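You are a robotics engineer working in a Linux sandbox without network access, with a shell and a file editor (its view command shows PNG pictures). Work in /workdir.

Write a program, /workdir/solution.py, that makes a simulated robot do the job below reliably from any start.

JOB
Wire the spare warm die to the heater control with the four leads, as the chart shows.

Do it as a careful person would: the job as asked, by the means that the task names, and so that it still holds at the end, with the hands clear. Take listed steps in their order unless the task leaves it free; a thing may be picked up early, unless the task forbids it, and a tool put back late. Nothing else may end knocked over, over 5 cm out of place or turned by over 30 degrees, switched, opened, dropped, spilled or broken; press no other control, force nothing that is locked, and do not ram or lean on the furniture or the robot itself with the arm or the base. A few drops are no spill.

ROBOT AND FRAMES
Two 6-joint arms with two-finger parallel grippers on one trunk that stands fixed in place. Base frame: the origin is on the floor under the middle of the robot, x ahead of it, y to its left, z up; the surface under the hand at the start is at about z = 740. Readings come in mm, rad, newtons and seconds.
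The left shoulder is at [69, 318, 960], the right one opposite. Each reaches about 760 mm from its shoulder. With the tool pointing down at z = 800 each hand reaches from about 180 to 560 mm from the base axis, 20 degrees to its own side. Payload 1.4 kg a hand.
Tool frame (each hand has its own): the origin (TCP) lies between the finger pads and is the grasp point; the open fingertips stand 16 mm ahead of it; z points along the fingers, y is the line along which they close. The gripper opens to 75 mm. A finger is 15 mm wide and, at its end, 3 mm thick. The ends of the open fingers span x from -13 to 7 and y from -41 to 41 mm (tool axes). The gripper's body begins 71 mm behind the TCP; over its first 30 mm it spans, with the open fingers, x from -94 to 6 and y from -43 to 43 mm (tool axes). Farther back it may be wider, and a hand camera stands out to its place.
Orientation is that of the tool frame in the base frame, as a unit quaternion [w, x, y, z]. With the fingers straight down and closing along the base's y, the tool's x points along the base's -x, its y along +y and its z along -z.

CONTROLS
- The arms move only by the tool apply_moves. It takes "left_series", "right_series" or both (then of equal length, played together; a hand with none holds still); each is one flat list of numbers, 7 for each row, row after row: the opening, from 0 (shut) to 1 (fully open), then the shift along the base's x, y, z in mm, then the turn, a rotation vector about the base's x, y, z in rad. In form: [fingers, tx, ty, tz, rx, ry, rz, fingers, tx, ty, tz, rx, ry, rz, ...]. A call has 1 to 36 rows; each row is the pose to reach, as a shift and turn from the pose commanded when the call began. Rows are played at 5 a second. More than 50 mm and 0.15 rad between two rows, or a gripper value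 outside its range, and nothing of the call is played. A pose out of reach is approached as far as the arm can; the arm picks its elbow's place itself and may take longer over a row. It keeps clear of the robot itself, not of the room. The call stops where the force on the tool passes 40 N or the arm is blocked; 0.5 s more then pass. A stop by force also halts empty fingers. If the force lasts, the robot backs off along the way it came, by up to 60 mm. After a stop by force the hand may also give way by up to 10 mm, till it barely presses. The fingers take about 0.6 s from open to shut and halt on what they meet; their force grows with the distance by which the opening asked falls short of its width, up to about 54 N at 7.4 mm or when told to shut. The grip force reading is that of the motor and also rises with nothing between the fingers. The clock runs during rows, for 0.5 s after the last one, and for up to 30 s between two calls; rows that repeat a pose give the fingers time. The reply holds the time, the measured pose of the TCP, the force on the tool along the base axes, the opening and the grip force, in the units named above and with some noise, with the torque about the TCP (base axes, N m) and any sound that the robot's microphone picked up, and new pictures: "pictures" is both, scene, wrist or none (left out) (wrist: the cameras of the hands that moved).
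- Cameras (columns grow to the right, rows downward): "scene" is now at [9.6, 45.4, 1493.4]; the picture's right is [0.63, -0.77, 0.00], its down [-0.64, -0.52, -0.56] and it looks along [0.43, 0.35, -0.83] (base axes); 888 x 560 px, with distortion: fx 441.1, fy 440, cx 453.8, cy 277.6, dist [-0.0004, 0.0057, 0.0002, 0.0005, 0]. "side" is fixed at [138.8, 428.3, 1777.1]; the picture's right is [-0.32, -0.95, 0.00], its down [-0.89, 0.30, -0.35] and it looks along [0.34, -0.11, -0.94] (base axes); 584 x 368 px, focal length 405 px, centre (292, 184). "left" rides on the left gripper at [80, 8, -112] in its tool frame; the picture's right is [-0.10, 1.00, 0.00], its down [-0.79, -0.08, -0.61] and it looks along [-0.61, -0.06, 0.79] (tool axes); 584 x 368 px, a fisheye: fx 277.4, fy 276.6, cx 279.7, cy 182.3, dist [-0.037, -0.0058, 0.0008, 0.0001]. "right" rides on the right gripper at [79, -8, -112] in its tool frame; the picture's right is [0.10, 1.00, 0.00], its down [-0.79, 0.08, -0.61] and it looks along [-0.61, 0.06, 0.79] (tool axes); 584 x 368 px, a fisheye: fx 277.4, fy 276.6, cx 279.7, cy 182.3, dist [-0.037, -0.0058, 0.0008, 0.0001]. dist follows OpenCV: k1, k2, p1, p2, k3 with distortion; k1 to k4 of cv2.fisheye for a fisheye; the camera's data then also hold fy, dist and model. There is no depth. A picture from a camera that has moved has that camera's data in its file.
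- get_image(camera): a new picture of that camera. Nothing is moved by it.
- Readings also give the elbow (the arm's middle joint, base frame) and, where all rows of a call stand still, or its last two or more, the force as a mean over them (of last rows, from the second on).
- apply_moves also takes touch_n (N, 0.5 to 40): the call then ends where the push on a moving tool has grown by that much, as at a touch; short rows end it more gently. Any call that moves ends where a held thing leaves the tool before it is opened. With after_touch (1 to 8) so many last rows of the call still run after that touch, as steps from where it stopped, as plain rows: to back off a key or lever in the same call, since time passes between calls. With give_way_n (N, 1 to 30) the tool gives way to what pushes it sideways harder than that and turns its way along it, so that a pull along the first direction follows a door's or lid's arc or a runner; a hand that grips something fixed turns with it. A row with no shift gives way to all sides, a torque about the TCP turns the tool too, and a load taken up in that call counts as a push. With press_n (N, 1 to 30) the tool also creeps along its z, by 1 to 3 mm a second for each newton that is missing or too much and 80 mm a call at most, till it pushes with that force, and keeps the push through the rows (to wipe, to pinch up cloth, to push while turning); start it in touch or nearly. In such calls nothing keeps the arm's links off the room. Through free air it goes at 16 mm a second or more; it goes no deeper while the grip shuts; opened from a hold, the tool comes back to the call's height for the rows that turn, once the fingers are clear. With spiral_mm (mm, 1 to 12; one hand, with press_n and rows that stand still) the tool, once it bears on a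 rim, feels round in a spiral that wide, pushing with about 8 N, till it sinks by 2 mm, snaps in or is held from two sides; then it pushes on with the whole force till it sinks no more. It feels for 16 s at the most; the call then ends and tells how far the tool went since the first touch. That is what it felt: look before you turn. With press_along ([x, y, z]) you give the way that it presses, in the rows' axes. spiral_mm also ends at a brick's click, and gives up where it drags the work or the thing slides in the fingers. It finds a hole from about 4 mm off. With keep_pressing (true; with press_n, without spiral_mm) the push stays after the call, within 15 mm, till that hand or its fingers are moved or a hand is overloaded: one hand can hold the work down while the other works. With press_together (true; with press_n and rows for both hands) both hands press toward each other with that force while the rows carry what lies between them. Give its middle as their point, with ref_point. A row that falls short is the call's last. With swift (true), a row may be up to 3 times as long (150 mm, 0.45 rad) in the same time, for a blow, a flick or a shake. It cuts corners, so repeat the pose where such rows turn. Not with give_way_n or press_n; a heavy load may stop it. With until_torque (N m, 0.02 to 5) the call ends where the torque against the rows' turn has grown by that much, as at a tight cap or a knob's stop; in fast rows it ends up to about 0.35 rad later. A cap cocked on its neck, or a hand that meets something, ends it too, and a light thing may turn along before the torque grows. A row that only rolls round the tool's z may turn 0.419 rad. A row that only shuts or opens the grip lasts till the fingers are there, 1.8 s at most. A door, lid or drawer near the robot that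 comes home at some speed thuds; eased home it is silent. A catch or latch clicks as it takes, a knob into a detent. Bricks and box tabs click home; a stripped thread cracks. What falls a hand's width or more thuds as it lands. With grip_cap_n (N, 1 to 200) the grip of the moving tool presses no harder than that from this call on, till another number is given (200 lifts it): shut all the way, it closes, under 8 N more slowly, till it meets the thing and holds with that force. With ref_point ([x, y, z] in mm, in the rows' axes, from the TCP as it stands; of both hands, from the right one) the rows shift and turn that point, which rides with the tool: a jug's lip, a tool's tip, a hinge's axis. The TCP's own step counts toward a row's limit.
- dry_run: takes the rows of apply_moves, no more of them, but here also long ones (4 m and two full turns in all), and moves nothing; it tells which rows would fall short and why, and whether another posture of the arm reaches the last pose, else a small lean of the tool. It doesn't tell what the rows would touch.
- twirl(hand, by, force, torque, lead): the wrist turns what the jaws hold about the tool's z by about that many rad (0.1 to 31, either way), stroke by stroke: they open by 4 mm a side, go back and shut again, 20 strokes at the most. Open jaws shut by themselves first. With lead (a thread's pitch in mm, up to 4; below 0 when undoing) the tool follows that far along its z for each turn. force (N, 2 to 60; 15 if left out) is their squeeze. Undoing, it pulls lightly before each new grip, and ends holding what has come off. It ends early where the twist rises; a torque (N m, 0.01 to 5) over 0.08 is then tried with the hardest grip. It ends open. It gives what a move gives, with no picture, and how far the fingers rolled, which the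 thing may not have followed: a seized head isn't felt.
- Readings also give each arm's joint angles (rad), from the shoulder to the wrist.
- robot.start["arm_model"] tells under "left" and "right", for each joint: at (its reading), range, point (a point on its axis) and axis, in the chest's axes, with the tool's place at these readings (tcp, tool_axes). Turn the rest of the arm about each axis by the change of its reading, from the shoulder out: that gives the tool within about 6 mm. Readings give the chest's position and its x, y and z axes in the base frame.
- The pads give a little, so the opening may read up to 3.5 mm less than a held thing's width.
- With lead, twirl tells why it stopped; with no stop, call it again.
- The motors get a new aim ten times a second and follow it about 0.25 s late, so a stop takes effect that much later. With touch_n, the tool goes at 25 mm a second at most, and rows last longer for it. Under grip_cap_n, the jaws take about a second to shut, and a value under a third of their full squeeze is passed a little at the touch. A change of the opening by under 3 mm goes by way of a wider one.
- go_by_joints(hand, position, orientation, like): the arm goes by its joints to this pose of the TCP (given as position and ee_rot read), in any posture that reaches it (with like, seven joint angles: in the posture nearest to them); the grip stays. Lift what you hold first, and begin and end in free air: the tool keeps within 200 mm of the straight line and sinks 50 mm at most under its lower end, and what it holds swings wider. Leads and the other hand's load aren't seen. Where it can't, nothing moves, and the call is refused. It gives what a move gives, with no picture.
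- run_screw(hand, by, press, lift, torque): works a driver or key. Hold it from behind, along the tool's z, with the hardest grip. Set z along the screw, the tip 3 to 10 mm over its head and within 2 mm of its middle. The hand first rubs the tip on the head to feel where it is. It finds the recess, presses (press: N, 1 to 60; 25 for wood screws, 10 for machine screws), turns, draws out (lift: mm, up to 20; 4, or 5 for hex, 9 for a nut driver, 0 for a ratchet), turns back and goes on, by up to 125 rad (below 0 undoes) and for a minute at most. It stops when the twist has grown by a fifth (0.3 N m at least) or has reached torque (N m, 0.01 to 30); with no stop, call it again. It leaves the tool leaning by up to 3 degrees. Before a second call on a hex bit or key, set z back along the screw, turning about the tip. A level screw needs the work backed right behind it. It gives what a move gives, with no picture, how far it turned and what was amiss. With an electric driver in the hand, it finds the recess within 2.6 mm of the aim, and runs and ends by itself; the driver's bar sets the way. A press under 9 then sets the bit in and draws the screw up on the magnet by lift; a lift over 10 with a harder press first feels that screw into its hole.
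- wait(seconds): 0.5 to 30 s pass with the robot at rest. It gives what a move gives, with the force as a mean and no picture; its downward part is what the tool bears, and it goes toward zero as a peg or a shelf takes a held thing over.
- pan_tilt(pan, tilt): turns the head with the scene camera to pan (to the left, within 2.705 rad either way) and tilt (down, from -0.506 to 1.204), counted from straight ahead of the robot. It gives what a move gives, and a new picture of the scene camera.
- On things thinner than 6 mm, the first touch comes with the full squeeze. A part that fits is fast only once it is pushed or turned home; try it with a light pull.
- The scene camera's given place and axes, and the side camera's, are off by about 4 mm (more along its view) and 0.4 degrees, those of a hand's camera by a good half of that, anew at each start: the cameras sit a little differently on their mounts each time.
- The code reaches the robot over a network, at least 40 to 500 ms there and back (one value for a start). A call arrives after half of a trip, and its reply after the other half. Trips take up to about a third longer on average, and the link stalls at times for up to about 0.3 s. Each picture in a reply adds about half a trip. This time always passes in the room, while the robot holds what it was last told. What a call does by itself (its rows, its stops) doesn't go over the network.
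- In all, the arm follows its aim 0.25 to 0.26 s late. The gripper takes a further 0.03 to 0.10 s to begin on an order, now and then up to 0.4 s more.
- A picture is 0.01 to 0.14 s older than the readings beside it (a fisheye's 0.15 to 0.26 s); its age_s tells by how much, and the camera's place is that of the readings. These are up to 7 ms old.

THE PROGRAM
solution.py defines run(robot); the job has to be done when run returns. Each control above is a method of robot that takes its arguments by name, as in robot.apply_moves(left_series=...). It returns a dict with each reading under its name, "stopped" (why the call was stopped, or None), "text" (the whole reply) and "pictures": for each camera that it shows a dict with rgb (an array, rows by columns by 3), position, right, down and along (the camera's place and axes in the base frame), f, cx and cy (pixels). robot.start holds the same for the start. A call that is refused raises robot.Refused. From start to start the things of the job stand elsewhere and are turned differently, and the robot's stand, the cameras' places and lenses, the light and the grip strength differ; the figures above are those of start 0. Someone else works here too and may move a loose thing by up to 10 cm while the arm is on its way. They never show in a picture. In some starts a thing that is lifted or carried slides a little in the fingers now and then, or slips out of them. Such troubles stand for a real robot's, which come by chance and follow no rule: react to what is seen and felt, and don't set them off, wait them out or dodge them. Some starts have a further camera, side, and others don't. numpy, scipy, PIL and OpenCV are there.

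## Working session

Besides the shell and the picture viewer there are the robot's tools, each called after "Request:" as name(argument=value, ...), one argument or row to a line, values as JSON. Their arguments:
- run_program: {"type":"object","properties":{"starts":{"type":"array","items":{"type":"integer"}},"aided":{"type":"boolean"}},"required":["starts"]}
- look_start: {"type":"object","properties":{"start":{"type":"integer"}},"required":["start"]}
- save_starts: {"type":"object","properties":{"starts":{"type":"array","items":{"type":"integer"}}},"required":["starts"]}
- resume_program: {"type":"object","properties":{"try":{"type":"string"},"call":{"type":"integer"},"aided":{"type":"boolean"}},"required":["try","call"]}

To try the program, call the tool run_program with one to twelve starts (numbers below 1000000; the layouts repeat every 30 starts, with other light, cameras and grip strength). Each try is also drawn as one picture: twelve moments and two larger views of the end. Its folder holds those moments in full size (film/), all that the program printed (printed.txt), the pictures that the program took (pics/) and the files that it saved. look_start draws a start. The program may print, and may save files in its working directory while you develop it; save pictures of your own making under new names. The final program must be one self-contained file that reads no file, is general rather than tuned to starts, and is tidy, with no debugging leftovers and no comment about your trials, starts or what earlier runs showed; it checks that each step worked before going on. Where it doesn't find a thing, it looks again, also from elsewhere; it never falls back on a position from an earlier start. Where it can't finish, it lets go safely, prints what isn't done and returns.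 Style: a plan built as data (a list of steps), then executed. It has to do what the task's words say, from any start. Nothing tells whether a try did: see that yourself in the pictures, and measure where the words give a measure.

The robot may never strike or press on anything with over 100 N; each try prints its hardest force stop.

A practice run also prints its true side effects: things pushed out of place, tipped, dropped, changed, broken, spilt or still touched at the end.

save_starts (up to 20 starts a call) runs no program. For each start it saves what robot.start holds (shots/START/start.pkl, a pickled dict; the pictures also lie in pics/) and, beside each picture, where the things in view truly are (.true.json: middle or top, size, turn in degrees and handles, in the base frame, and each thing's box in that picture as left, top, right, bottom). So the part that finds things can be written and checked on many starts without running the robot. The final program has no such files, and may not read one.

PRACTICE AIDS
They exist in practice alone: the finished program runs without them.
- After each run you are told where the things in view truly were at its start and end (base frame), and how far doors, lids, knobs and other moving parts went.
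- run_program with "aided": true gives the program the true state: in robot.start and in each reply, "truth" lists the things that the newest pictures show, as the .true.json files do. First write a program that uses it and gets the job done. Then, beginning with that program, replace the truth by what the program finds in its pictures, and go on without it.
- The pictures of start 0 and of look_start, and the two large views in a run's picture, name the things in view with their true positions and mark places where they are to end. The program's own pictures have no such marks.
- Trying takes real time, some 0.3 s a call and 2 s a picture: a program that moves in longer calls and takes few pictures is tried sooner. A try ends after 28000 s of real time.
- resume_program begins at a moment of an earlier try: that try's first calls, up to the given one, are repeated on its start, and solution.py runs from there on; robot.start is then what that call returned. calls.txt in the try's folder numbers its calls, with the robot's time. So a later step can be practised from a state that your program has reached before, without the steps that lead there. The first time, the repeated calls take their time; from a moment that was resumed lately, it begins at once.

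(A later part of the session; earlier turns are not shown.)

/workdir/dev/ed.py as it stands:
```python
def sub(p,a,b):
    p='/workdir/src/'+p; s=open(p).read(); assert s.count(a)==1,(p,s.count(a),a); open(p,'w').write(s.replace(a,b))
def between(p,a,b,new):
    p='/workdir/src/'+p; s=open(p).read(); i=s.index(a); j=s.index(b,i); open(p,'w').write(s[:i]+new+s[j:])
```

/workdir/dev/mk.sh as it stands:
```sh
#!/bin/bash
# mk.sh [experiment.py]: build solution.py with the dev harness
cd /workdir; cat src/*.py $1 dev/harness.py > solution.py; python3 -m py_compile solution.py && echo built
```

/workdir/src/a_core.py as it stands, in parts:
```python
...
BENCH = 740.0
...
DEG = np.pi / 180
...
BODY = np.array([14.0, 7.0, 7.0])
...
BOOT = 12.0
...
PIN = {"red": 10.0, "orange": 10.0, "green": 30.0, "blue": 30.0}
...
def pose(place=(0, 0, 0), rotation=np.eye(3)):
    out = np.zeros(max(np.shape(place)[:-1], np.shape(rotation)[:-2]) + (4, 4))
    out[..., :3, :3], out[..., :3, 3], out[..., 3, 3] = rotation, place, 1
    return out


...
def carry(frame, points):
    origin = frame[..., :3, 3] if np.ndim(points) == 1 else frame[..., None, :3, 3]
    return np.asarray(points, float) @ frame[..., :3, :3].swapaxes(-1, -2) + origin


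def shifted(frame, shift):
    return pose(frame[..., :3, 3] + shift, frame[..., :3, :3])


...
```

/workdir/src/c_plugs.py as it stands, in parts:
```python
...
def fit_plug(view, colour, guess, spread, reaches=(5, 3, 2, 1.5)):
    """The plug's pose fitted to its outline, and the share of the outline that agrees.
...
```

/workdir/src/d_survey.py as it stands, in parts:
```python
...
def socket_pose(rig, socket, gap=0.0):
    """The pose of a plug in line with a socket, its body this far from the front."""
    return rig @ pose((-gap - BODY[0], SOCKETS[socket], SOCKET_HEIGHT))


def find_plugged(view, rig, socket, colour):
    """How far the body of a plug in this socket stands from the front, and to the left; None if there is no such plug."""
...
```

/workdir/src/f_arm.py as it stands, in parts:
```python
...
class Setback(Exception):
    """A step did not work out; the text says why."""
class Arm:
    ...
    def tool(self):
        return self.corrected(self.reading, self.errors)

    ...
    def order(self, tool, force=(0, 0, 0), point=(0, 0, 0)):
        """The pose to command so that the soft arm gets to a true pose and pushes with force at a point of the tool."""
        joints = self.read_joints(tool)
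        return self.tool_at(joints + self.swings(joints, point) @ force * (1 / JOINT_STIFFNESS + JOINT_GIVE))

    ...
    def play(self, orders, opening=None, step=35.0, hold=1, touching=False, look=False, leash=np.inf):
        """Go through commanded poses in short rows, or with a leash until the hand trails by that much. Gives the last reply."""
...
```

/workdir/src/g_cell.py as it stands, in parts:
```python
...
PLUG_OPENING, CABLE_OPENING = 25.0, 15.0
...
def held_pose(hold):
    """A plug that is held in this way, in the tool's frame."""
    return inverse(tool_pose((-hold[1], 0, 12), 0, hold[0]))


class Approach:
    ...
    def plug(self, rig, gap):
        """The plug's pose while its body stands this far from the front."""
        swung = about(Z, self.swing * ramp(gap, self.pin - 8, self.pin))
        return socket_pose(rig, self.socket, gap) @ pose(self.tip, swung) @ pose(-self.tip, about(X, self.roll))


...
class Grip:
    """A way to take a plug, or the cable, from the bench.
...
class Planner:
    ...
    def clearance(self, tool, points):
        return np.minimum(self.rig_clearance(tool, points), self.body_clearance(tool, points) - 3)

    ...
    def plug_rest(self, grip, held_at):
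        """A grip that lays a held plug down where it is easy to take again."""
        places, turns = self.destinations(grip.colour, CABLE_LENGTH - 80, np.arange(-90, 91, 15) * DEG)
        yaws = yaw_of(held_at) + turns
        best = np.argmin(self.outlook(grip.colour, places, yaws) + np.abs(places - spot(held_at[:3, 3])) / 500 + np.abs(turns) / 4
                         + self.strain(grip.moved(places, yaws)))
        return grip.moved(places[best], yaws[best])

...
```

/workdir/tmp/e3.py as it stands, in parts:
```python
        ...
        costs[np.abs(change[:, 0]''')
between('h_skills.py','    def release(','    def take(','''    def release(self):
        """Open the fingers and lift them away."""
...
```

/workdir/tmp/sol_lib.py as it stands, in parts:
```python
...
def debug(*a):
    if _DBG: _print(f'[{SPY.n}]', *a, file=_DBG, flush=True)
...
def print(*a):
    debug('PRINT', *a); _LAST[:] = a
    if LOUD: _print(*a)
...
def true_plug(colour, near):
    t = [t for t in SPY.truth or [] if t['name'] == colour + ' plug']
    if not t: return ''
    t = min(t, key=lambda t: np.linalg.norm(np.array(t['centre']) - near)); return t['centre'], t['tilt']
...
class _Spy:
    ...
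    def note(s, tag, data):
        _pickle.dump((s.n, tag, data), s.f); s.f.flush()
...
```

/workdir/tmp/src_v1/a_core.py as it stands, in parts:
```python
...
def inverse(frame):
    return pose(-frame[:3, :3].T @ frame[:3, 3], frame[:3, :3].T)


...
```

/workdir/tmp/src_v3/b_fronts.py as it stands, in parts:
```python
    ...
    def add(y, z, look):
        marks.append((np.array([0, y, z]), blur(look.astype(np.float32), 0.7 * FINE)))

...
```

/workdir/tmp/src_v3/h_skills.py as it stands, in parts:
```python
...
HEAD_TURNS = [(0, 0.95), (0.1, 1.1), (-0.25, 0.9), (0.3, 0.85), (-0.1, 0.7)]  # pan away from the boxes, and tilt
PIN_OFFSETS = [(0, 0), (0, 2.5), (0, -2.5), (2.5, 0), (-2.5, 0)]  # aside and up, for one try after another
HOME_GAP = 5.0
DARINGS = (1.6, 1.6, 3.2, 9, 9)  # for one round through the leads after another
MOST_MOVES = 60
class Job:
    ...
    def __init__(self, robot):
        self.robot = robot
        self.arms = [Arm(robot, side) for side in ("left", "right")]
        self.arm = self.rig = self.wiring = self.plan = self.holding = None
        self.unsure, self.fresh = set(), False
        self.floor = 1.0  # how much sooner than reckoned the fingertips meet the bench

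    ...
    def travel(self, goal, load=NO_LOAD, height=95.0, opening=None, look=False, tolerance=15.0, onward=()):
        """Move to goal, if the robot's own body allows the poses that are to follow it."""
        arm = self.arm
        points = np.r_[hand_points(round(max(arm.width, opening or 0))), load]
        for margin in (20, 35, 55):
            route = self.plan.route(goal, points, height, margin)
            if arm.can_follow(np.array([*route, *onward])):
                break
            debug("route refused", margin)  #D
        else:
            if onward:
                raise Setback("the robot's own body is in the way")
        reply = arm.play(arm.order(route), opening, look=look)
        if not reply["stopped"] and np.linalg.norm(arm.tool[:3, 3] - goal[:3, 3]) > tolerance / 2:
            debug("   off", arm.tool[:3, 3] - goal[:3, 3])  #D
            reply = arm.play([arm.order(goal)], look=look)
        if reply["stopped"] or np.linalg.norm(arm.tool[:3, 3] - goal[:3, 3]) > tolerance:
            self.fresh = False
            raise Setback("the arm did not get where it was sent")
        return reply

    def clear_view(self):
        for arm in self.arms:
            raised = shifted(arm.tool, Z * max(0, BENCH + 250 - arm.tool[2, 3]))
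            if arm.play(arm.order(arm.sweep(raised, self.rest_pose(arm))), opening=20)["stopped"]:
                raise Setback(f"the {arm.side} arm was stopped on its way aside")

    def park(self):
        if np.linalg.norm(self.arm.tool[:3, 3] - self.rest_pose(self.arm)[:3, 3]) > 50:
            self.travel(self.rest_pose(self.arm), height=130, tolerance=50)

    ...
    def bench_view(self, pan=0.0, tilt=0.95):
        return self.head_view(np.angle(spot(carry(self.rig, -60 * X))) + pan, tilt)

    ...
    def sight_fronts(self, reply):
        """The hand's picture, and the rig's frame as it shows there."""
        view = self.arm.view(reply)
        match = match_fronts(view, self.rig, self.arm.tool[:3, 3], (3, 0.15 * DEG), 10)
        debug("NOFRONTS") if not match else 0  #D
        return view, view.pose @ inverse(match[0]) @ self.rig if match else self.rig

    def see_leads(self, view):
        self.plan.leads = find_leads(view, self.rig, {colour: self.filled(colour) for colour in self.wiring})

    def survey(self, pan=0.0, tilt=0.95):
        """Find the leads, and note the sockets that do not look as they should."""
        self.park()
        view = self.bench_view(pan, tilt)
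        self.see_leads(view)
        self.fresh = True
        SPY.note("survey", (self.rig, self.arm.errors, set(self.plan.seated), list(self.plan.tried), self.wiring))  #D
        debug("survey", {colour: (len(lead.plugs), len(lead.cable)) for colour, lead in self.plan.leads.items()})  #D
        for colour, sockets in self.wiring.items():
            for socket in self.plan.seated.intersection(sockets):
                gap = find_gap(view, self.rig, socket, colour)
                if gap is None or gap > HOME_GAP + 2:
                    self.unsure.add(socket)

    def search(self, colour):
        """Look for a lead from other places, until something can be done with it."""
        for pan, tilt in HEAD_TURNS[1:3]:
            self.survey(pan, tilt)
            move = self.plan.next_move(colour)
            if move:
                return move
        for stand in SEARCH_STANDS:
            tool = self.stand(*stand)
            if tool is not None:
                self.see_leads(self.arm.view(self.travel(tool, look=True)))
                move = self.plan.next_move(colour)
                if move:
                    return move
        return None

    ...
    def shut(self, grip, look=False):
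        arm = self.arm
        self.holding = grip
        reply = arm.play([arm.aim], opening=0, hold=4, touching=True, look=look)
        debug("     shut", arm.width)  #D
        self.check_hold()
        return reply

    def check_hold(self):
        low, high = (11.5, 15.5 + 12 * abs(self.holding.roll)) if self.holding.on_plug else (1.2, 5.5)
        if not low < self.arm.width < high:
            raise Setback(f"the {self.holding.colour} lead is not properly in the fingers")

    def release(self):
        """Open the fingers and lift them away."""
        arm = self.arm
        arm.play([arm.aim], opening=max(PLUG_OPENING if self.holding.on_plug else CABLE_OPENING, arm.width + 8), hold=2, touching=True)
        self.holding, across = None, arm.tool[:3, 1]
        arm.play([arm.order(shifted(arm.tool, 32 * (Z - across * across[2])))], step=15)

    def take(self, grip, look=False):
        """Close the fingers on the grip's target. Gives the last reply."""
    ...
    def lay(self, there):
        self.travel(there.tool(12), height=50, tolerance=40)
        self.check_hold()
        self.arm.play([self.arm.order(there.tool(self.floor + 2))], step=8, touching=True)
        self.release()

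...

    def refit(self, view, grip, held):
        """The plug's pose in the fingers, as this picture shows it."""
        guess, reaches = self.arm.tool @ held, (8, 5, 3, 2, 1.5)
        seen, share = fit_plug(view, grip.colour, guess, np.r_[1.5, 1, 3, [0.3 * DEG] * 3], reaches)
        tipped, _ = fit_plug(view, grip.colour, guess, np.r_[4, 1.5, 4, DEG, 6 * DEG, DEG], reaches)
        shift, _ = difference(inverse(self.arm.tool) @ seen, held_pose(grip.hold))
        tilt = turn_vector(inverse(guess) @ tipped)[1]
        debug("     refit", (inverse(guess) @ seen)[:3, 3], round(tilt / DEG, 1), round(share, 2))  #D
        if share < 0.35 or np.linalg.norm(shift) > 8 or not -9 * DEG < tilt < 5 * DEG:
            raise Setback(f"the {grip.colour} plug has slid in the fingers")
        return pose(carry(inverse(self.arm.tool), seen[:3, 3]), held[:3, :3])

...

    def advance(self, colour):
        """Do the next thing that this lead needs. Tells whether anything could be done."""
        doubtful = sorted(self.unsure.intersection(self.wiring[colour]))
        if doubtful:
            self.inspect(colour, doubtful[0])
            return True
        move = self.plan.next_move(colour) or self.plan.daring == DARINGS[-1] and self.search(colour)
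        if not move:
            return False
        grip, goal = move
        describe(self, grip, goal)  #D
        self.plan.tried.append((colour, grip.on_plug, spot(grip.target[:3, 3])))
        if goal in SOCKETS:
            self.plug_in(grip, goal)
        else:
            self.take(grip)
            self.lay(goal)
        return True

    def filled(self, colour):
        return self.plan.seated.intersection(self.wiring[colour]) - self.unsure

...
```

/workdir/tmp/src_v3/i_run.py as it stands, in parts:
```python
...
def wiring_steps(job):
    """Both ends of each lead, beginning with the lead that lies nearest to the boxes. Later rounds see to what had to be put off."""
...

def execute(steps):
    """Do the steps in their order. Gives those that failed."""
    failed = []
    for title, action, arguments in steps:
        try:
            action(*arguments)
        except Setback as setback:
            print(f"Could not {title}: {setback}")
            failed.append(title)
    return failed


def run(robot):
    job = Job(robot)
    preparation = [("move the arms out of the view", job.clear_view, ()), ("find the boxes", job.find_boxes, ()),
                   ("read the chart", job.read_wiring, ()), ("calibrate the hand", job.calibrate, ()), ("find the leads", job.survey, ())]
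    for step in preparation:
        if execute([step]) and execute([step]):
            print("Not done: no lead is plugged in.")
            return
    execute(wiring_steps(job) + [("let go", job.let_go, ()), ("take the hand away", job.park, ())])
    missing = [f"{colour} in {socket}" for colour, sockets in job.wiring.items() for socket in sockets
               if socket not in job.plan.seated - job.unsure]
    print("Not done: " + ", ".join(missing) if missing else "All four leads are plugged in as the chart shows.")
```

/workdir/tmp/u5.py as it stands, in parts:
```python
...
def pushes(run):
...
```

```bash
cd /workdir; cat > tmp/e2.py <<'EOF'
from ed import *
f='h_skills.py'
sub(f,'''HOME_GAP = 5.0
''','''HOME_GAP, STIRRED = 6.0, 1.2  # from above, a seated plug looks no farther out than that, and keeps its place that well
PUSHES = (15, 19, 24)  # N, with a new grip before each harder push
''')
sub(f,'''        self.unsure, self.fresh = set(), False
''','''        self.unsure, self.inspected, self.first_seen, self.fresh = set(), [], {}, False
''')
between(f,'        reply = arm.play(arm.order(route), opening, look=look)','    def clear_view','''        leash = 10 + 10 * self.plan.daring if self.holding and self.plan.seated else np.inf  # a caught lead must not tug at seated plugs
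        reply = arm.play(arm.order(route), opening, look=look, leash=leash)
        if not reply["stopped"] and tolerance / 2 < np.linalg.norm(arm.tool[:3, 3] - goal[:3, 3]) < leash:
            debug("   off", arm.tool[:3, 3] - goal[:3, 3])  #D
            reply = arm.play([arm.order(goal)], look=look)
        if reply["stopped"] or np.linalg.norm(arm.tool[:3, 3] - goal[:3, 3]) > tolerance:
            self.fresh = False
            raise Setback("the arm did not get where it was sent")
        return reply if not look or arm.side in reply["pictures"] else None

''')
between(f,'    def survey(','    def search(','''    def survey(self):
        """Find the leads, and note the sockets whose plugs do not look seated or have stirred."""
        self.park()
        view = self.bench_view()
        self.see_leads(view)
        self.fresh = True
        SPY.note("survey", (self.rig, self.arm.errors, set(self.plan.seated), list(self.plan.tried), self.wiring))  #D
        debug("survey", {colour: (len(lead.plugs), len(lead.cable)) for colour, lead in self.plan.leads.items()})  #D
        for colour in self.wiring:
            for socket in self.filled(colour):
                place = find_plugged(view, self.rig, socket, colour)
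                gap, aside = (99, 0) if place is None else place
                first_gap, first_aside = self.first_seen.setdefault(socket, (gap, aside))
                stirred = max(gap - first_gap, abs(aside - first_aside)) > STIRRED
                if self.inspected.count(socket) < (3 if stirred else 1 if gap > HOME_GAP else 0):
                    self.unsure.add(socket)

''')
sub(f,'''            self.survey(pan, tilt)
            move =''','''            self.park()
            self.see_leads(self.bench_view(pan, tilt))
            move =''')
between(f,'    def refit(','    def advance(','''    def refit(self, view, colour, guess, spread):
        """The plug's pose in the fingers, as this picture shows it."""
        seen, share = fit_plug(view, colour, self.arm.tool @ guess, np.r_[spread, 0.3 * DEG, DEG, 0.3 * DEG], (8, 5, 3, 2, 1.5))
        tip = X * (BODY[0] + PIN[colour])
        held = shifted(guess, carry(inverse(self.arm.tool) @ seen, tip) - carry(guess, tip))
        ahead, aside, above = inverse(held)[:3, 3]
        debug("     refit", (inverse(guess) @ held)[:3, 3], "hold", inverse(held)[:3, 3], round(share, 2))  #D
        if share < 0.35 or not -22 < ahead < -2 or abs(aside) > 5 or not 4 < above < 19:
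            raise Setback(f"the {colour} plug does not sit well in the fingers")
        return held

    def push_home(self, approach, rig, held, pushes):
        """Push the held plug in, ever harder where it sticks, until it snaps. Gives "fast", "stuck", or "out" if it was drawn back."""
        arm, steer = self.arm, np.zeros(3)

        def place():
            """Of the pin's tip, from where it belongs."""
            return carry(inverse(socket_pose(rig, approach.socket)) @ arm.loaded_tool @ held, approach.tip) - approach.tip

        def push(onward, newtons, opening=0):
            """Gives the way gained."""
            before = place()[0]
            goal = approach.plug(shifted(rig, rig[:3, :3] @ steer), max(-before - onward, -3)) @ inverse(held)
            reply = arm.play([arm.order(goal, rig[:3, 0] * newtons, carry(held, approach.tip))], opening, step=9, touching=True)
            debug("      push", newtons, place(), steer[1:], true_plug(self.holding.colour, arm.tool[:3, 3]))  #D
            if "out of reach" in reply["text"] and not arm.snapped:
                raise Setback("the robot's own body is in the way")
            if not opening:
                self.check_hold()
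            return place()[0] - before

        def press(force, limit):
            """Tells whether the pin has got so far in that the plug may be let go."""
            for _ in range(40):
                depth = approach.pin + place()[0]
                entered = depth > max(5, approach.pin / 2)
                if arm.snapped or force > (limit if depth > 5 or approach.pin < 15 else 8):
                    break
                if depth < 8:
                    steer[1:] = np.clip(steer[1:] - 0.6 * place()[1:], -7, 7)
                gain = push(4, force)
                force = max(0, force + (3 if gain < 1.5 else -2 if gain > 5 else 0))
            if arm.snapped:
                push(3, min(force + 2, 15))
            steer[1:] *= arm.snapped
            push(-1, 0)
            return entered

        arm.snapped = False
        entered = press(0, pushes[0])
        for limit in pushes[1:]:
            if entered and not arm.snapped:
                debug("     REGRIP")  #D
                arm.play([arm.aim], opening=arm.width + 7, hold=2, touching=True)
                held = held @ pose(X * np.clip(19 + inverse(held)[0, 3], 0, 4))
                push(inverse(held)[0, 3] * 0 - 4, 0, arm.opening)
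                self.shut(self.holding)
                press(6, limit)
        if arm.snapped or entered:
            return "fast" if arm.snapped else "stuck"
        force = 0
        for _ in range(25):
            if -place()[0] > approach.standoff - 3:
                return "out"
            force = force + 3 if push(-6, -force) > -1.5 else force / 2
            if force > 10:
                break
        push(2, 0)
        return "stuck"

''')
EOF
echo
```

```text
(no output)
```

```bash
cd /workdir; python3 - <<'EOF'
s=open('tmp/e2.py').read()
i=s.index("between(f,'    def refit(")
s=s[:i]+r"""between(f,'    def refit(','    def advance(','''    def refit(self, view, colour, guess, spread):
        """+'"""'+r"""The plug's pose in the fingers, as this picture shows it."""+'"""'+r"""
        seen, share = fit_plug(view, colour, self.arm.tool @ guess, np.r_[spread, 0.3 * DEG, DEG, 0.3 * DEG], (8, 5, 3, 2, 1.5))
        tip = X * (BODY[0] + PIN[colour])
        held = shifted(guess, carry(inverse(self.arm.tool) @ seen, tip) - carry(guess, tip))
        ahead, aside, above = inverse(held)[:3, 3]
        debug("     refit", (inverse(guess) @ held)[:3, 3], "hold", inverse(held)[:3, 3], round(share, 2))  #D
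        if share < 0.35 or not -22 < ahead < -2 or abs(aside) > 5 or not 4 < above < 19:
            raise Setback(f"the {colour} plug does not sit well in the fingers")
        return held

@@REST@@
'''.replace('@@REST@@\n', open('tmp/rest.txt').read()))
between(f,'    def let_go(','    # ------------------------------------------------------------ plugging',open('tmp/letgo.txt').read())
sub(f,'''        self.holding, across = None, arm.tool[:3, 1]''','''        self.holding, self.at_socket, across = None, False, arm.tool[:3, 1]''')
sub(f,'''        self.unsure, self.inspected, self.first_seen, self.fresh = set(), [], {}, False
''','''        self.unsure, self.inspected, self.first_seen = set(), [], {}
        self.fresh = self.at_socket = False
''')
sub(f,'''            except Setback as setback:
                print("Setback:", setback)
                self.let_go()''','''            except (Setback, self.robot.Refused) as setback:
                print("Setback:", setback)
                self.let_go()''')
"""
open('tmp/e2.py','w').write(s)
EOF
cat > tmp/letgo.txt <<'EOF'
    def let_go(self):
        """Lay down whatever is in the fingers, or leave it in its socket."""
        grip, arm = self.holding, self.arm
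        if grip is None:
            return
        if self.at_socket:
            arm.play([arm.order(arm.loaded_tool)], step=9, touching=True)
            return self.release()
        try:
            if grip.on_plug and not grip.backward and arm.width > 8 and arm.tool[2, 3] > BENCH + 35:
                self.lay(self.plan.plug_rest(grip, arm.tool @ held_pose(grip.hold)))
        except Setback as setback:
            print("Setback:", setback)
        if self.holding:
            low = shifted(arm.tool, Z * min(0, BENCH + 22 - arm.tool[2, 3]))
            if arm.width > 1 and self.plan.clearance(low, grip.skin) > 5:
                arm.play([arm.order(low)], step=15, touching=True)
            self.release()

EOF
cat > tmp/rest.txt <<'EOF'
    def push_home(self, approach, rig, held, pushes):
        """Push the held plug in, ever harder where it sticks, until it snaps. Gives "fast", "stuck", or "out" if it was drawn back."""
        arm, steer = self.arm, np.zeros(3)

        def place():
            """Of the pin's tip, from where it belongs."""
            return carry(inverse(socket_pose(rig, approach.socket)) @ arm.loaded_tool @ held, approach.tip) - approach.tip

        def push(onward, newtons):
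            """Gives the way gained."""
            before = place()[0]
            goal = approach.plug(shifted(rig, rig[:3, :3] @ steer), max(-before - onward, -3)) @ inverse(held)
            reply = arm.play([arm.order(goal, rig[:3, 0] * newtons, carry(held, approach.tip))], step=9, touching=True)
            debug("      push", newtons, place(), steer[1:], true_plug(self.holding.colour, arm.tool[:3, 3]))  #D
            if "out of reach" in reply["text"] and not arm.snapped:
                raise Setback("the robot's own body is in the way")
            if not arm.opening and not arm.snapped:
                self.check_hold()
            return place()[0] - before

        def press(force, limit):
            """Tells whether the pin has got so far in that the plug may be let go."""
            for _ in range(40):
                depth = approach.pin + place()[0]
                if arm.snapped or force > (limit if depth > 5 or approach.pin < 15 else 8):
                    break
                if depth < 8:
                    steer[1:] = np.clip(steer[1:] - 0.6 * place()[1:], -7, 7)
                gain = push(4, force)
                force = max(0, force + (3 if gain < 1.5 else -2 if gain > 5 else 0))
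            if arm.snapped:
                push(3, min(force + 2, 15))
            else:
                steer[1:] = 0
            push(-2 * arm.snapped, 0)
            return depth > max(5, approach.pin / 2)

        self.unsure.add(approach.socket)
        self.at_socket, arm.snapped = True, False
        entered = press(0, pushes[0])
        for limit in pushes[1:]:
            if entered and not arm.snapped:
                back = np.clip(19 + inverse(held)[0, 3], 0, 4)
                debug("     REGRIP", back)  #D
                arm.play([arm.aim], opening=arm.width + 7, hold=2, touching=True)
                held = held @ pose(back * X)
                push(-back, 0)
                self.shut(self.holding)
                press(6, limit)
        pull = 0
        for _ in range(0 if arm.snapped or entered else 25):
            if -place()[0] > approach.standoff - 3:
                self.at_socket = False
                self.unsure.discard(approach.socket)
                return "out"
            pull = pull + 3 if push(-6, -pull) > -1.5 else pull / 2
            if pull > 10:
                break
        self.let_go()
        return "fast" if arm.snapped else "stuck"

    def note_seated(self, socket):
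        self.plan.seated.add(socket)
        self.unsure.discard(socket)
        self.first_seen.pop(socket, None)

    def plug_in(self, grip, socket):
        """Take a plug from the bench and seat it."""
        arm, colour, approach = self.arm, grip.colour, self.plan.approaches[socket]
        view = arm.view(self.take(grip, look=True))
        guess = pose(carry(inverse(arm.loaded_tool), grip.target[:3, 3]) * (1, 0, 1), held_pose(grip.hold)[:3, :3])
        held = self.refit(view, colour, guess, (3, 2, 1.5))
        debug("     held roll", round(approach.roll / DEG))  #D
        load = carry(held, np.outer((-BODY[0] - BOOT, BODY[0], BODY[0] + PIN[colour]), X) - BODY[2] * Z)
        reply = self.travel(approach.plug(self.rig, approach.standoff) @ inverse(held), load, height=75, look=True)
        for offset in PIN_OFFSETS:
            self.check_hold()
            view, rig = self.sight_fronts(reply)
            reply, held, rig = None, self.refit(view, colour, held, (3, 1, 3)), shifted(rig, rig[:3, 1:3] @ offset)
            for gap in ((approach.standoff + approach.pin + 3) / 2, approach.pin + 3):
                arm.play([arm.order(approach.plug(rig, gap) @ inverse(held))], step=15)
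            outcome = self.push_home(approach, rig, held, PUSHES)
            if outcome == "fast":
                return self.note_seated(socket)
            if outcome == "stuck":
                raise Setback(f"the {colour} plug sticks in {socket}")
        raise Setback(f"the {colour} plug did not go into {socket}")

    def inspect(self, colour, socket):
        """Look at a doubtful socket from near, and push home the plug in it."""
        arm, approach, self.fresh = self.arm, self.plan.approaches[socket], False
        held = held_pose(approach.hold)
        self.inspected.append(socket)
        self.plan.seated.discard(socket)

        def hand(rig, gap, lift):
            return approach.plug(rig, gap) @ pose(Z * lift) @ inverse(held)

        view, rig = self.sight_fronts(self.travel(hand(self.rig, 5, 40), opening=PLUG_OPENING, look=True))
        place = find_plugged(view, rig, socket, colour)
        if place is None:
            return self.unsure.discard(socket)
        gap = max(place[0], 1)
        for lift in (28, 18, 0):
            arm.play([arm.order(hand(rig, gap, lift))], step=10)
        self.at_socket = True
        self.shut(Grip(colour, socket_pose(rig, socket, gap), hold=approach.hold))
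        outcome = self.push_home(approach, rig, held, PUSHES[:2])
        if outcome == "out" or outcome == "stuck" and gap > 4:
            raise Setback(f"the {colour} plug does not go home in {socket}")
        self.note_seated(socket)

EOF
PYTHONPATH=dev python3 tmp/e2.py && sed -n '/def survey/,/def find_target/p' src/h_skills.py; dev/mk.sh
```

```text
    def survey(self):
        """Find the leads, and note the sockets whose plugs do not look seated or have stirred."""
        self.park()
        view = self.bench_view()
        self.see_leads(view)
        self.fresh = True
        SPY.note("survey", (self.rig, self.arm.errors, set(self.plan.seated), list(self.plan.tried), self.wiring))  #D
        debug("survey", {colour: (len(lead.plugs), len(lead.cable)) for colour, lead in self.plan.leads.items()})  #D
        for colour in self.wiring:
            for socket in self.filled(colour):
                place = find_plugged(view, self.rig, socket, colour)
                gap, aside = (99, 0) if place is None else place
                first_gap, first_aside = self.first_seen.setdefault(socket, (gap, aside))
                stirred = max(gap - first_gap, abs(aside - first_aside)) > STIRRED
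                if self.inspected.count(socket) < (3 if stirred else 1 if gap > HOME_GAP else 0):
                    self.unsure.add(socket)

    def search(self, colour):
        """Look for a lead from other places, until something can be done with it."""
        for pan, tilt in HEAD_TURNS[1:3]:
            self.park()
            self.see_leads(self.bench_view(pan, tilt))
            move = self.plan.next_move(colour)
            if move:
                return move
        for stand in SEARCH_STANDS:
            tool = self.stand(*stand)
            if tool is not None:
                self.see_leads(self.arm.view(self.travel(tool, look=True)))
                move = self.plan.next_move(colour)
                if move:
                    return move
        return None

    def find_target(self, view, grip, reach):
built
```

```bash
cd /workdir; cat > tmp/e3.py <<'EOF'
from ed import *
f='h_skills.py'
sub(f,'        return reply if not look or arm.side in reply["pictures"] else None\n','        return reply\n')
sub(f,'''        for pan, tilt in HEAD_TURNS[1:3]:
            self.park()
''','''        self.fresh = False
        self.park()
        for pan, tilt in HEAD_TURNS[1:3]:
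''')
between('i_run.py','def execute(','def run(','''def execute(robot, steps):
    """Do the steps in their order. Tells whether all of them worked."""
    worked = True
    for title, action, arguments in steps:
        try:
            action(*arguments)
        except (Setback, robot.Refused) as setback:
            print(f"Could not {title}: {setback}")
            worked = False
    return worked


''')
sub('i_run.py','if execute([step]) and execute([step]):','if not execute(robot, [step]) and not execute(robot, [step]):')
sub('i_run.py','execute(wiring_steps(job)','execute(robot, wiring_steps(job)')
EOF
PYTHONPATH=dev python3 tmp/e3.py; dev/mk.sh; time python3 tmp/u4.py; nproc; ls tmp/*.py | wc -l; grep -l read_chart tmp/*.py
```

```text
built
[0, 0.01, 0.5, 0.6, 0.7, 0.8, 0.9, 1, 1.1, 2]
true [ 103    0    1   34   14   20   46  177 2817]
false [   0   80 4276 9708  861   69    3    3   13]
2
67
tmp/c3.py
tmp/sol_lib.py
real	4m7.860s
user	7m45.876s
sys	0m11.701s
```

Request:
run_program(
  starts=[15,19,25,16],
  aided=true,
)

```text
start 15: the program ran to its end; ended at 1069 s after 623 calls; force stops 0; side effects: none; picture: runs/029_start15/film.png
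truly, at the start (base frame, mm): red lead middle [341.0, 284.0, 746.0]; red plug middle [236.0, 496.0, 747.0], turned 148.0 degrees; red plug middle [477.0, 81.0, 747.0], turned 125.0 degrees; orange lead middle [398.0, 112.0, 743.0]; orange plug middle [197.0, 242.0, 747.0], turned 169.0 degrees; orange plug middle [599.0, -17.0, 747.0], turned -63.0 degrees; green lead middle [346.0, 286.0, 743.0]; green plug middle [158.0, 450.0, 747.0], turned 129.0 degrees; green plug middle [534.0, 121.0, 747.0], turned -38.0 degrees; blue lead middle [380.0, 170.0, 744.0]; blue plug middle [220.0, 363.0, 747.0], turned 98.0 degrees; blue plug middle [533.0, -28.0, 747.0], turned -51.0 degrees; wiring chart middle [687.0, 336.0, 903.0], turned -54.0 degrees
truly, at the end (base frame, mm): red lead middle [338.0, 229.0, 765.0]; red plug middle [286.0, 385.0, 785.0], turned -47.0 degrees; red plug middle [521.0, 150.0, 785.0], turned -45.0 degrees; orange lead middle [332.0, 190.0, 762.0]; orange plug middle [320.0, 351.0, 785.0], turned -46.0 degrees; orange plug middle [453.0, 218.0, 784.0], turned -125.0 degrees; green lead middle [377.0, 155.0, 760.0]; green plug middle [361.0, 324.0, 785.0], turned -83.0 degrees; green plug middle [562.0, 124.0, 785.0], turned -61.0 degrees; blue lead middle [371.0, 186.0, 758.0]; blue plug middle [395.0, 290.0, 785.0], turned -90.0 degrees; blue plug middle [494.0, 191.0, 785.0], turned -68.0 degrees
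All four leads are plugged in as the chart shows. calls 623 cpu 45

start 19: the program ran to its end; ended at 778 s after 420 calls; force stops 0; side effects: none; picture: runs/029_start19/film.png
truly, at the start (base frame, mm): red lead middle [544.0, 41.0, 743.0]; red plug middle [367.0, 201.0, 747.0], turned 155.0 degrees; red plug middle [728.0, -111.0, 747.0], turned -57.0 degrees; orange lead middle [346.0, 50.0, 743.0]; orange plug middle [190.0, 232.0, 747.0], turned 158.0 degrees; orange plug middle [503.0, -131.0, 747.0], turned -88.0 degrees; green lead middle [507.0, 131.0, 745.0]; green plug middle [346.0, 317.0, 747.0], turned 118.0 degrees; green plug middle [649.0, -72.0, 747.0], turned -49.0 degrees; blue lead middle [406.0, 229.0, 743.0]; blue plug middle [221.0, 396.0, 747.0], turned 113.0 degrees; blue plug middle [589.0, 60.0, 747.0], turned -24.0 degrees; wiring chart middle [645.0, 397.0, 903.0], turned -51.0 degrees
truly, at the end (base frame, mm): red lead middle [408.0, 131.0, 768.0]; red plug middle [357.0, 314.0, 785.0], turned -178.0 degrees; red plug middle [592.0, 80.0, 785.0], turned 136.0 degrees; orange lead middle [370.0, 137.0, 764.0]; orange plug middle [391.0, 280.0, 786.0], turned 16.0 degrees; orange plug middle [524.0, 148.0, 785.0], turned -93.0 degrees; green lead middle [451.0, 71.0, 763.0]; green plug middle [432.0, 254.0, 785.0], turned -138.0 degrees; green plug middle [633.0, 53.0, 785.0], turned 135.0 degrees; blue lead middle [419.0, 77.0, 759.0]; blue plug middle [466.0, 220.0, 785.0], turned -69.0 degrees; blue plug middle [565.0, 121.0, 785.0], turned -59.0 degrees
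All four leads are plugged in as the chart shows. calls 420 cpu 28

start 25: the program ran to its end; ended at 967 s after 523 calls; force stops 0; side effects: none; picture: runs/029_start25/film.png
truly, at the start (base frame, mm): red lead middle [488.0, 132.0, 743.0]; red plug middle [296.0, 275.0, 747.0], turned -179.0 degrees; red plug middle [681.0, -10.0, 747.0], turned -83.0 degrees; orange lead middle [512.0, 19.0, 743.0]; orange plug middle [341.0, 188.0, 747.0], turned -82.0 degrees; orange plug middle [686.0, -147.0, 747.0], turned 154.0 degrees; green lead middle [414.0, 241.0, 744.0]; green plug middle [275.0, 449.0, 747.0], turned -54.0 degrees; green plug middle [556.0, 36.0, 747.0], turned -4.0 degrees; blue lead middle [418.0, 84.0, 743.0]; blue plug middle [244.0, 262.0, 747.0], turned 114.0 degrees; blue plug middle [592.0, -94.0, 747.0], turned -32.0 degrees; wiring chart middle [730.0, 346.0, 903.0], turned -49.0 degrees
truly, at the end (base frame, mm): red lead middle [432.0, 233.0, 754.0]; red plug middle [357.0, 314.0, 786.0], turned 36.0 degrees; red plug middle [600.0, 78.0, 749.0], turned 41.0 degrees; orange lead middle [378.0, 121.0, 761.0]; orange plug middle [391.0, 280.0, 785.0], turned -60.0 degrees; orange plug middle [524.0, 147.0, 785.0], turned -132.0 degrees; green lead middle [449.0, 101.0, 766.0]; green plug middle [432.0, 254.0, 785.0], turned -37.0 degrees; green plug middle [633.0, 53.0, 785.0], turned -44.0 degrees; blue lead middle [420.0, 75.0, 763.0]; blue plug middle [466.0, 220.0, 785.0], turned 50.0 degrees; blue plug middle [565.0, 121.0, 785.0], turned -61.0 degrees
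Not done: red in C calls 523 cpu 41

start 16: the program ran to its end; ended at 1323 s after 701 calls; force stops 0; side effects: hl blue lead a is still touched; picture: runs/029_start16/film.png
truly, at the start (base frame, mm): red lead middle [460.0, 100.0, 743.0]; red plug middle [308.0, 285.0, 747.0], turned 167.0 degrees; red plug middle [614.0, -83.0, 747.0], turned -97.0 degrees; orange lead middle [298.0, 181.0, 743.0]; orange plug middle [179.0, 389.0, 747.0], turned 147.0 degrees; orange plug middle [418.0, -27.0, 747.0], turned -99.0 degrees; green lead middle [320.0, 340.0, 743.0]; green plug middle [207.0, 562.0, 747.0], turned -106.0 degrees; green plug middle [477.0, 141.0, 747.0], turned 155.0 degrees; blue lead middle [454.0, 200.0, 743.0]; blue plug middle [279.0, 382.0, 747.0], turned -49.0 degrees; blue plug middle [610.0, 8.0, 747.0], turned 144.0 degrees; wiring chart middle [629.0, 394.0, 903.0], turned -44.0 degrees
truly, at the end (base frame, mm): red lead middle [334.0, 201.0, 761.0]; red plug middle [286.0, 384.0, 785.0], turned -41.0 degrees; red plug middle [521.0, 150.0, 785.0], turned -129.0 degrees; orange lead middle [287.0, 227.0, 762.0]; orange plug middle [320.0, 351.0, 785.0], turned -153.0 degrees; orange plug middle [453.0, 218.0, 784.0], turned -128.0 degrees; green lead middle [394.0, 154.0, 759.0]; green plug middle [361.0, 324.0, 785.0], turned -62.0 degrees; green plug middle [562.0, 124.0, 785.0], turned -77.0 degrees; blue lead middle [363.0, 180.0, 762.0]; blue plug middle [374.0, 270.0, 784.0], turned 47.0 degrees; blue plug middle [494.0, 192.0, 785.0], turned -50.0 degrees; wiring chart middle [629.0, 394.0, 903.0], turned -44.0 degrees
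CAPPED calls 701 cpu 51
```

```bash
cd /workdir; python3 dev/sum.py 029; grep -c REGRIP runs/029*/debug.txt; grep -h trail runs/029*/debug.txt | awk '{print $3}' | sort -n | uniq -c | tr '\n' ';'
```

```text
029_start15 34:P g>D 34:risk12 * 81:P g>T1 * 123:P r>H1 roll20 129:risk21 * 151:risk14 155:C r 174:<<Could not plug in the red lead: it is put off>> 174:P b>B 174:risk21 * 217:C b 243:P b>T2 * 302:P o>A 302:risk30 * 341:C o 362:risk16 382:M o 405:C o 430:M o 476:P o>H2 roll10 * 510:C r 510:risk12 532:<<Could not plug in the red lead: it is put off>> 532:M r 550:C r 593:P r>C * 623:<<All four leads are plugged in as the chart shows.>>

029_start16 33:M g 46:risk14 51:P g>D * 95:C g 119:M g 137:P g>T1 * 175:P b>B 175:risk22 * 222:M b 284:risk13 289:C b 289:risk16 309:M b 349:risk12 354:C b 374:<<Could not plug in the blue lead: it is put off>> 374:C r 395:P r>C 395:risk45 * 433:C r 455:M r 475:P r>H1 roll20 * 506:P o>A * 543:P o>H2 * 576:C b 576:risk13 599:M b 631:<<the blue lead is not properly in the fingers>> 638:C b 656:risk14 661:C b 683:P b>T2

029_start19 33:P b>T2 * 71:C b 71:risk14 93:P b>B 93:risk19 * 130:P g>T1 * 176:C g 176:risk36 190:risk30 195:P g>D 195:risk43 roll-15 * 233:C r 233:risk37 254:P r>C 254:risk35 roll-5 * 290:P r>H1 * 322:P o>A 322:risk37 * 362:C o 389:P o>H2 * 420:<<All four leads are plugged in as the chart shows.>>

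029_start25 34:P g>T1 * 65:P g>D 65:risk21 roll-20 * 108:M r 133:P r>H1 * 178:<<Could not plug in the red lead: it is put off>> 178:C o 178:risk38 186:<<the orange lead is not properly in the fingers>> 188:risk33 193:C o 214:P o>A 214:risk33 * 250:C o 272:P o>H2 * 304:P b>B 304:risk38 * 348:C b 433:risk34 438:M b 459:P b>T2 459:risk16 * 497:<<Could not plug in the red lead: it is put off>> 523:<<Not done: red in C>>

runs/029_start15/debug.txt:2
runs/029_start16/debug.txt:2
runs/029_start19/debug.txt:1
runs/029_start25/debug.txt:0
      1 12;      1 13;      1 14;      1 16;      1 17;      1 20;      1 22;      1 24;      2 35;
```

```bash
cd /workdir; dev/seg 029_start25 105 135 200; dev/seg 029_start25 170 180 200;  dev/seg 029_start25 490 530 200; python3 dev/maps.py 029_start25 30 520 3
```

```text
[108] survey {'red': (2, 46), 'orange': (2, 49), 'green': (0, 43), 'blue': (2, 44)}
[108]   MOVEPLUG red [-90. 206. 105.] -> [-190.   60. -150.] expect [-191.   59. -146.] [ -17. -268.  -83.] style 0 0 180 (0.18, 7.17, [503, 1]) plugs [array([ -16., -276.,  -84.]), array([-90., 206.,
[112]      fits [1.0, 1.0, 0.98]
[112]      plug seen [ 5.8 -1.9 -1.7] -7 1.3 1.0
[113]      fits [0.96, 1.0, 0.96]
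[113]      plug seen [ 1.6 -1.6 -5.3] 4 1.3 0.96
[115]      down [-0.7 -0.2  8.2]
[116]      shut 13.3
[133] survey {'red': (2, 40), 'orange': (2, 51), 'green': (0, 45), 'blue': (2, 45)}
[133]   PLUG red [-195.   63. -162.] -> H1 style 37 0 12 (0.3, 0.0)
[170]       push 14 [ 0.9  1.5 -0.4] [-4.2 -1.3] ([357.0, 314.0, 786.0], 86)
[171]       push 0 [-0.7 -0.6  0.4] [-4.2 -1.3] ([357.0, 314.0, 786.0], 86)
[178] survey {'red': (1, 36), 'orange': (2, 45), 'green': (0, 44), 'blue': (2, 45)}
[178] PRINT Could not plug in the red lead: it is put off
[178]   CABLE orange [-114. -172.   67.] -> [-190.   30.   67.] expect [-132. -173.  -79.] [-123.  110.   92.] style 35 0 180 (0.78, 7.88, [289, 213]) plugs [array([-123.,  110.,   96.]), array([-110.
[178] route risk 37.9
[490]       push 0 [ 0.  -0.7 -1.1] [-0.3  0.6] ([466.0, 220.0, 785.0], 89)
[497] survey {'red': (1, 32), 'orange': (0, 47), 'green': (0, 42), 'blue': (0, 47)}
[497] PRINT Could not plug in the red lead: it is put off
[497] PRINT Could not plug in the red lead: it is put off
[506] PRINT Could not plug in the red lead: it is put off
[510] survey {'red': (1, 29), 'orange': (0, 47), 'green': (0, 40), 'blue': (0, 47)}
[519] PRINT Could not plug in the red lead: it is put off
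[523] survey {'red': (1, 28), 'orange': (0, 47), 'green': (0, 43), 'blue': (0, 46)}
[523] PRINT Not done: red in C
```

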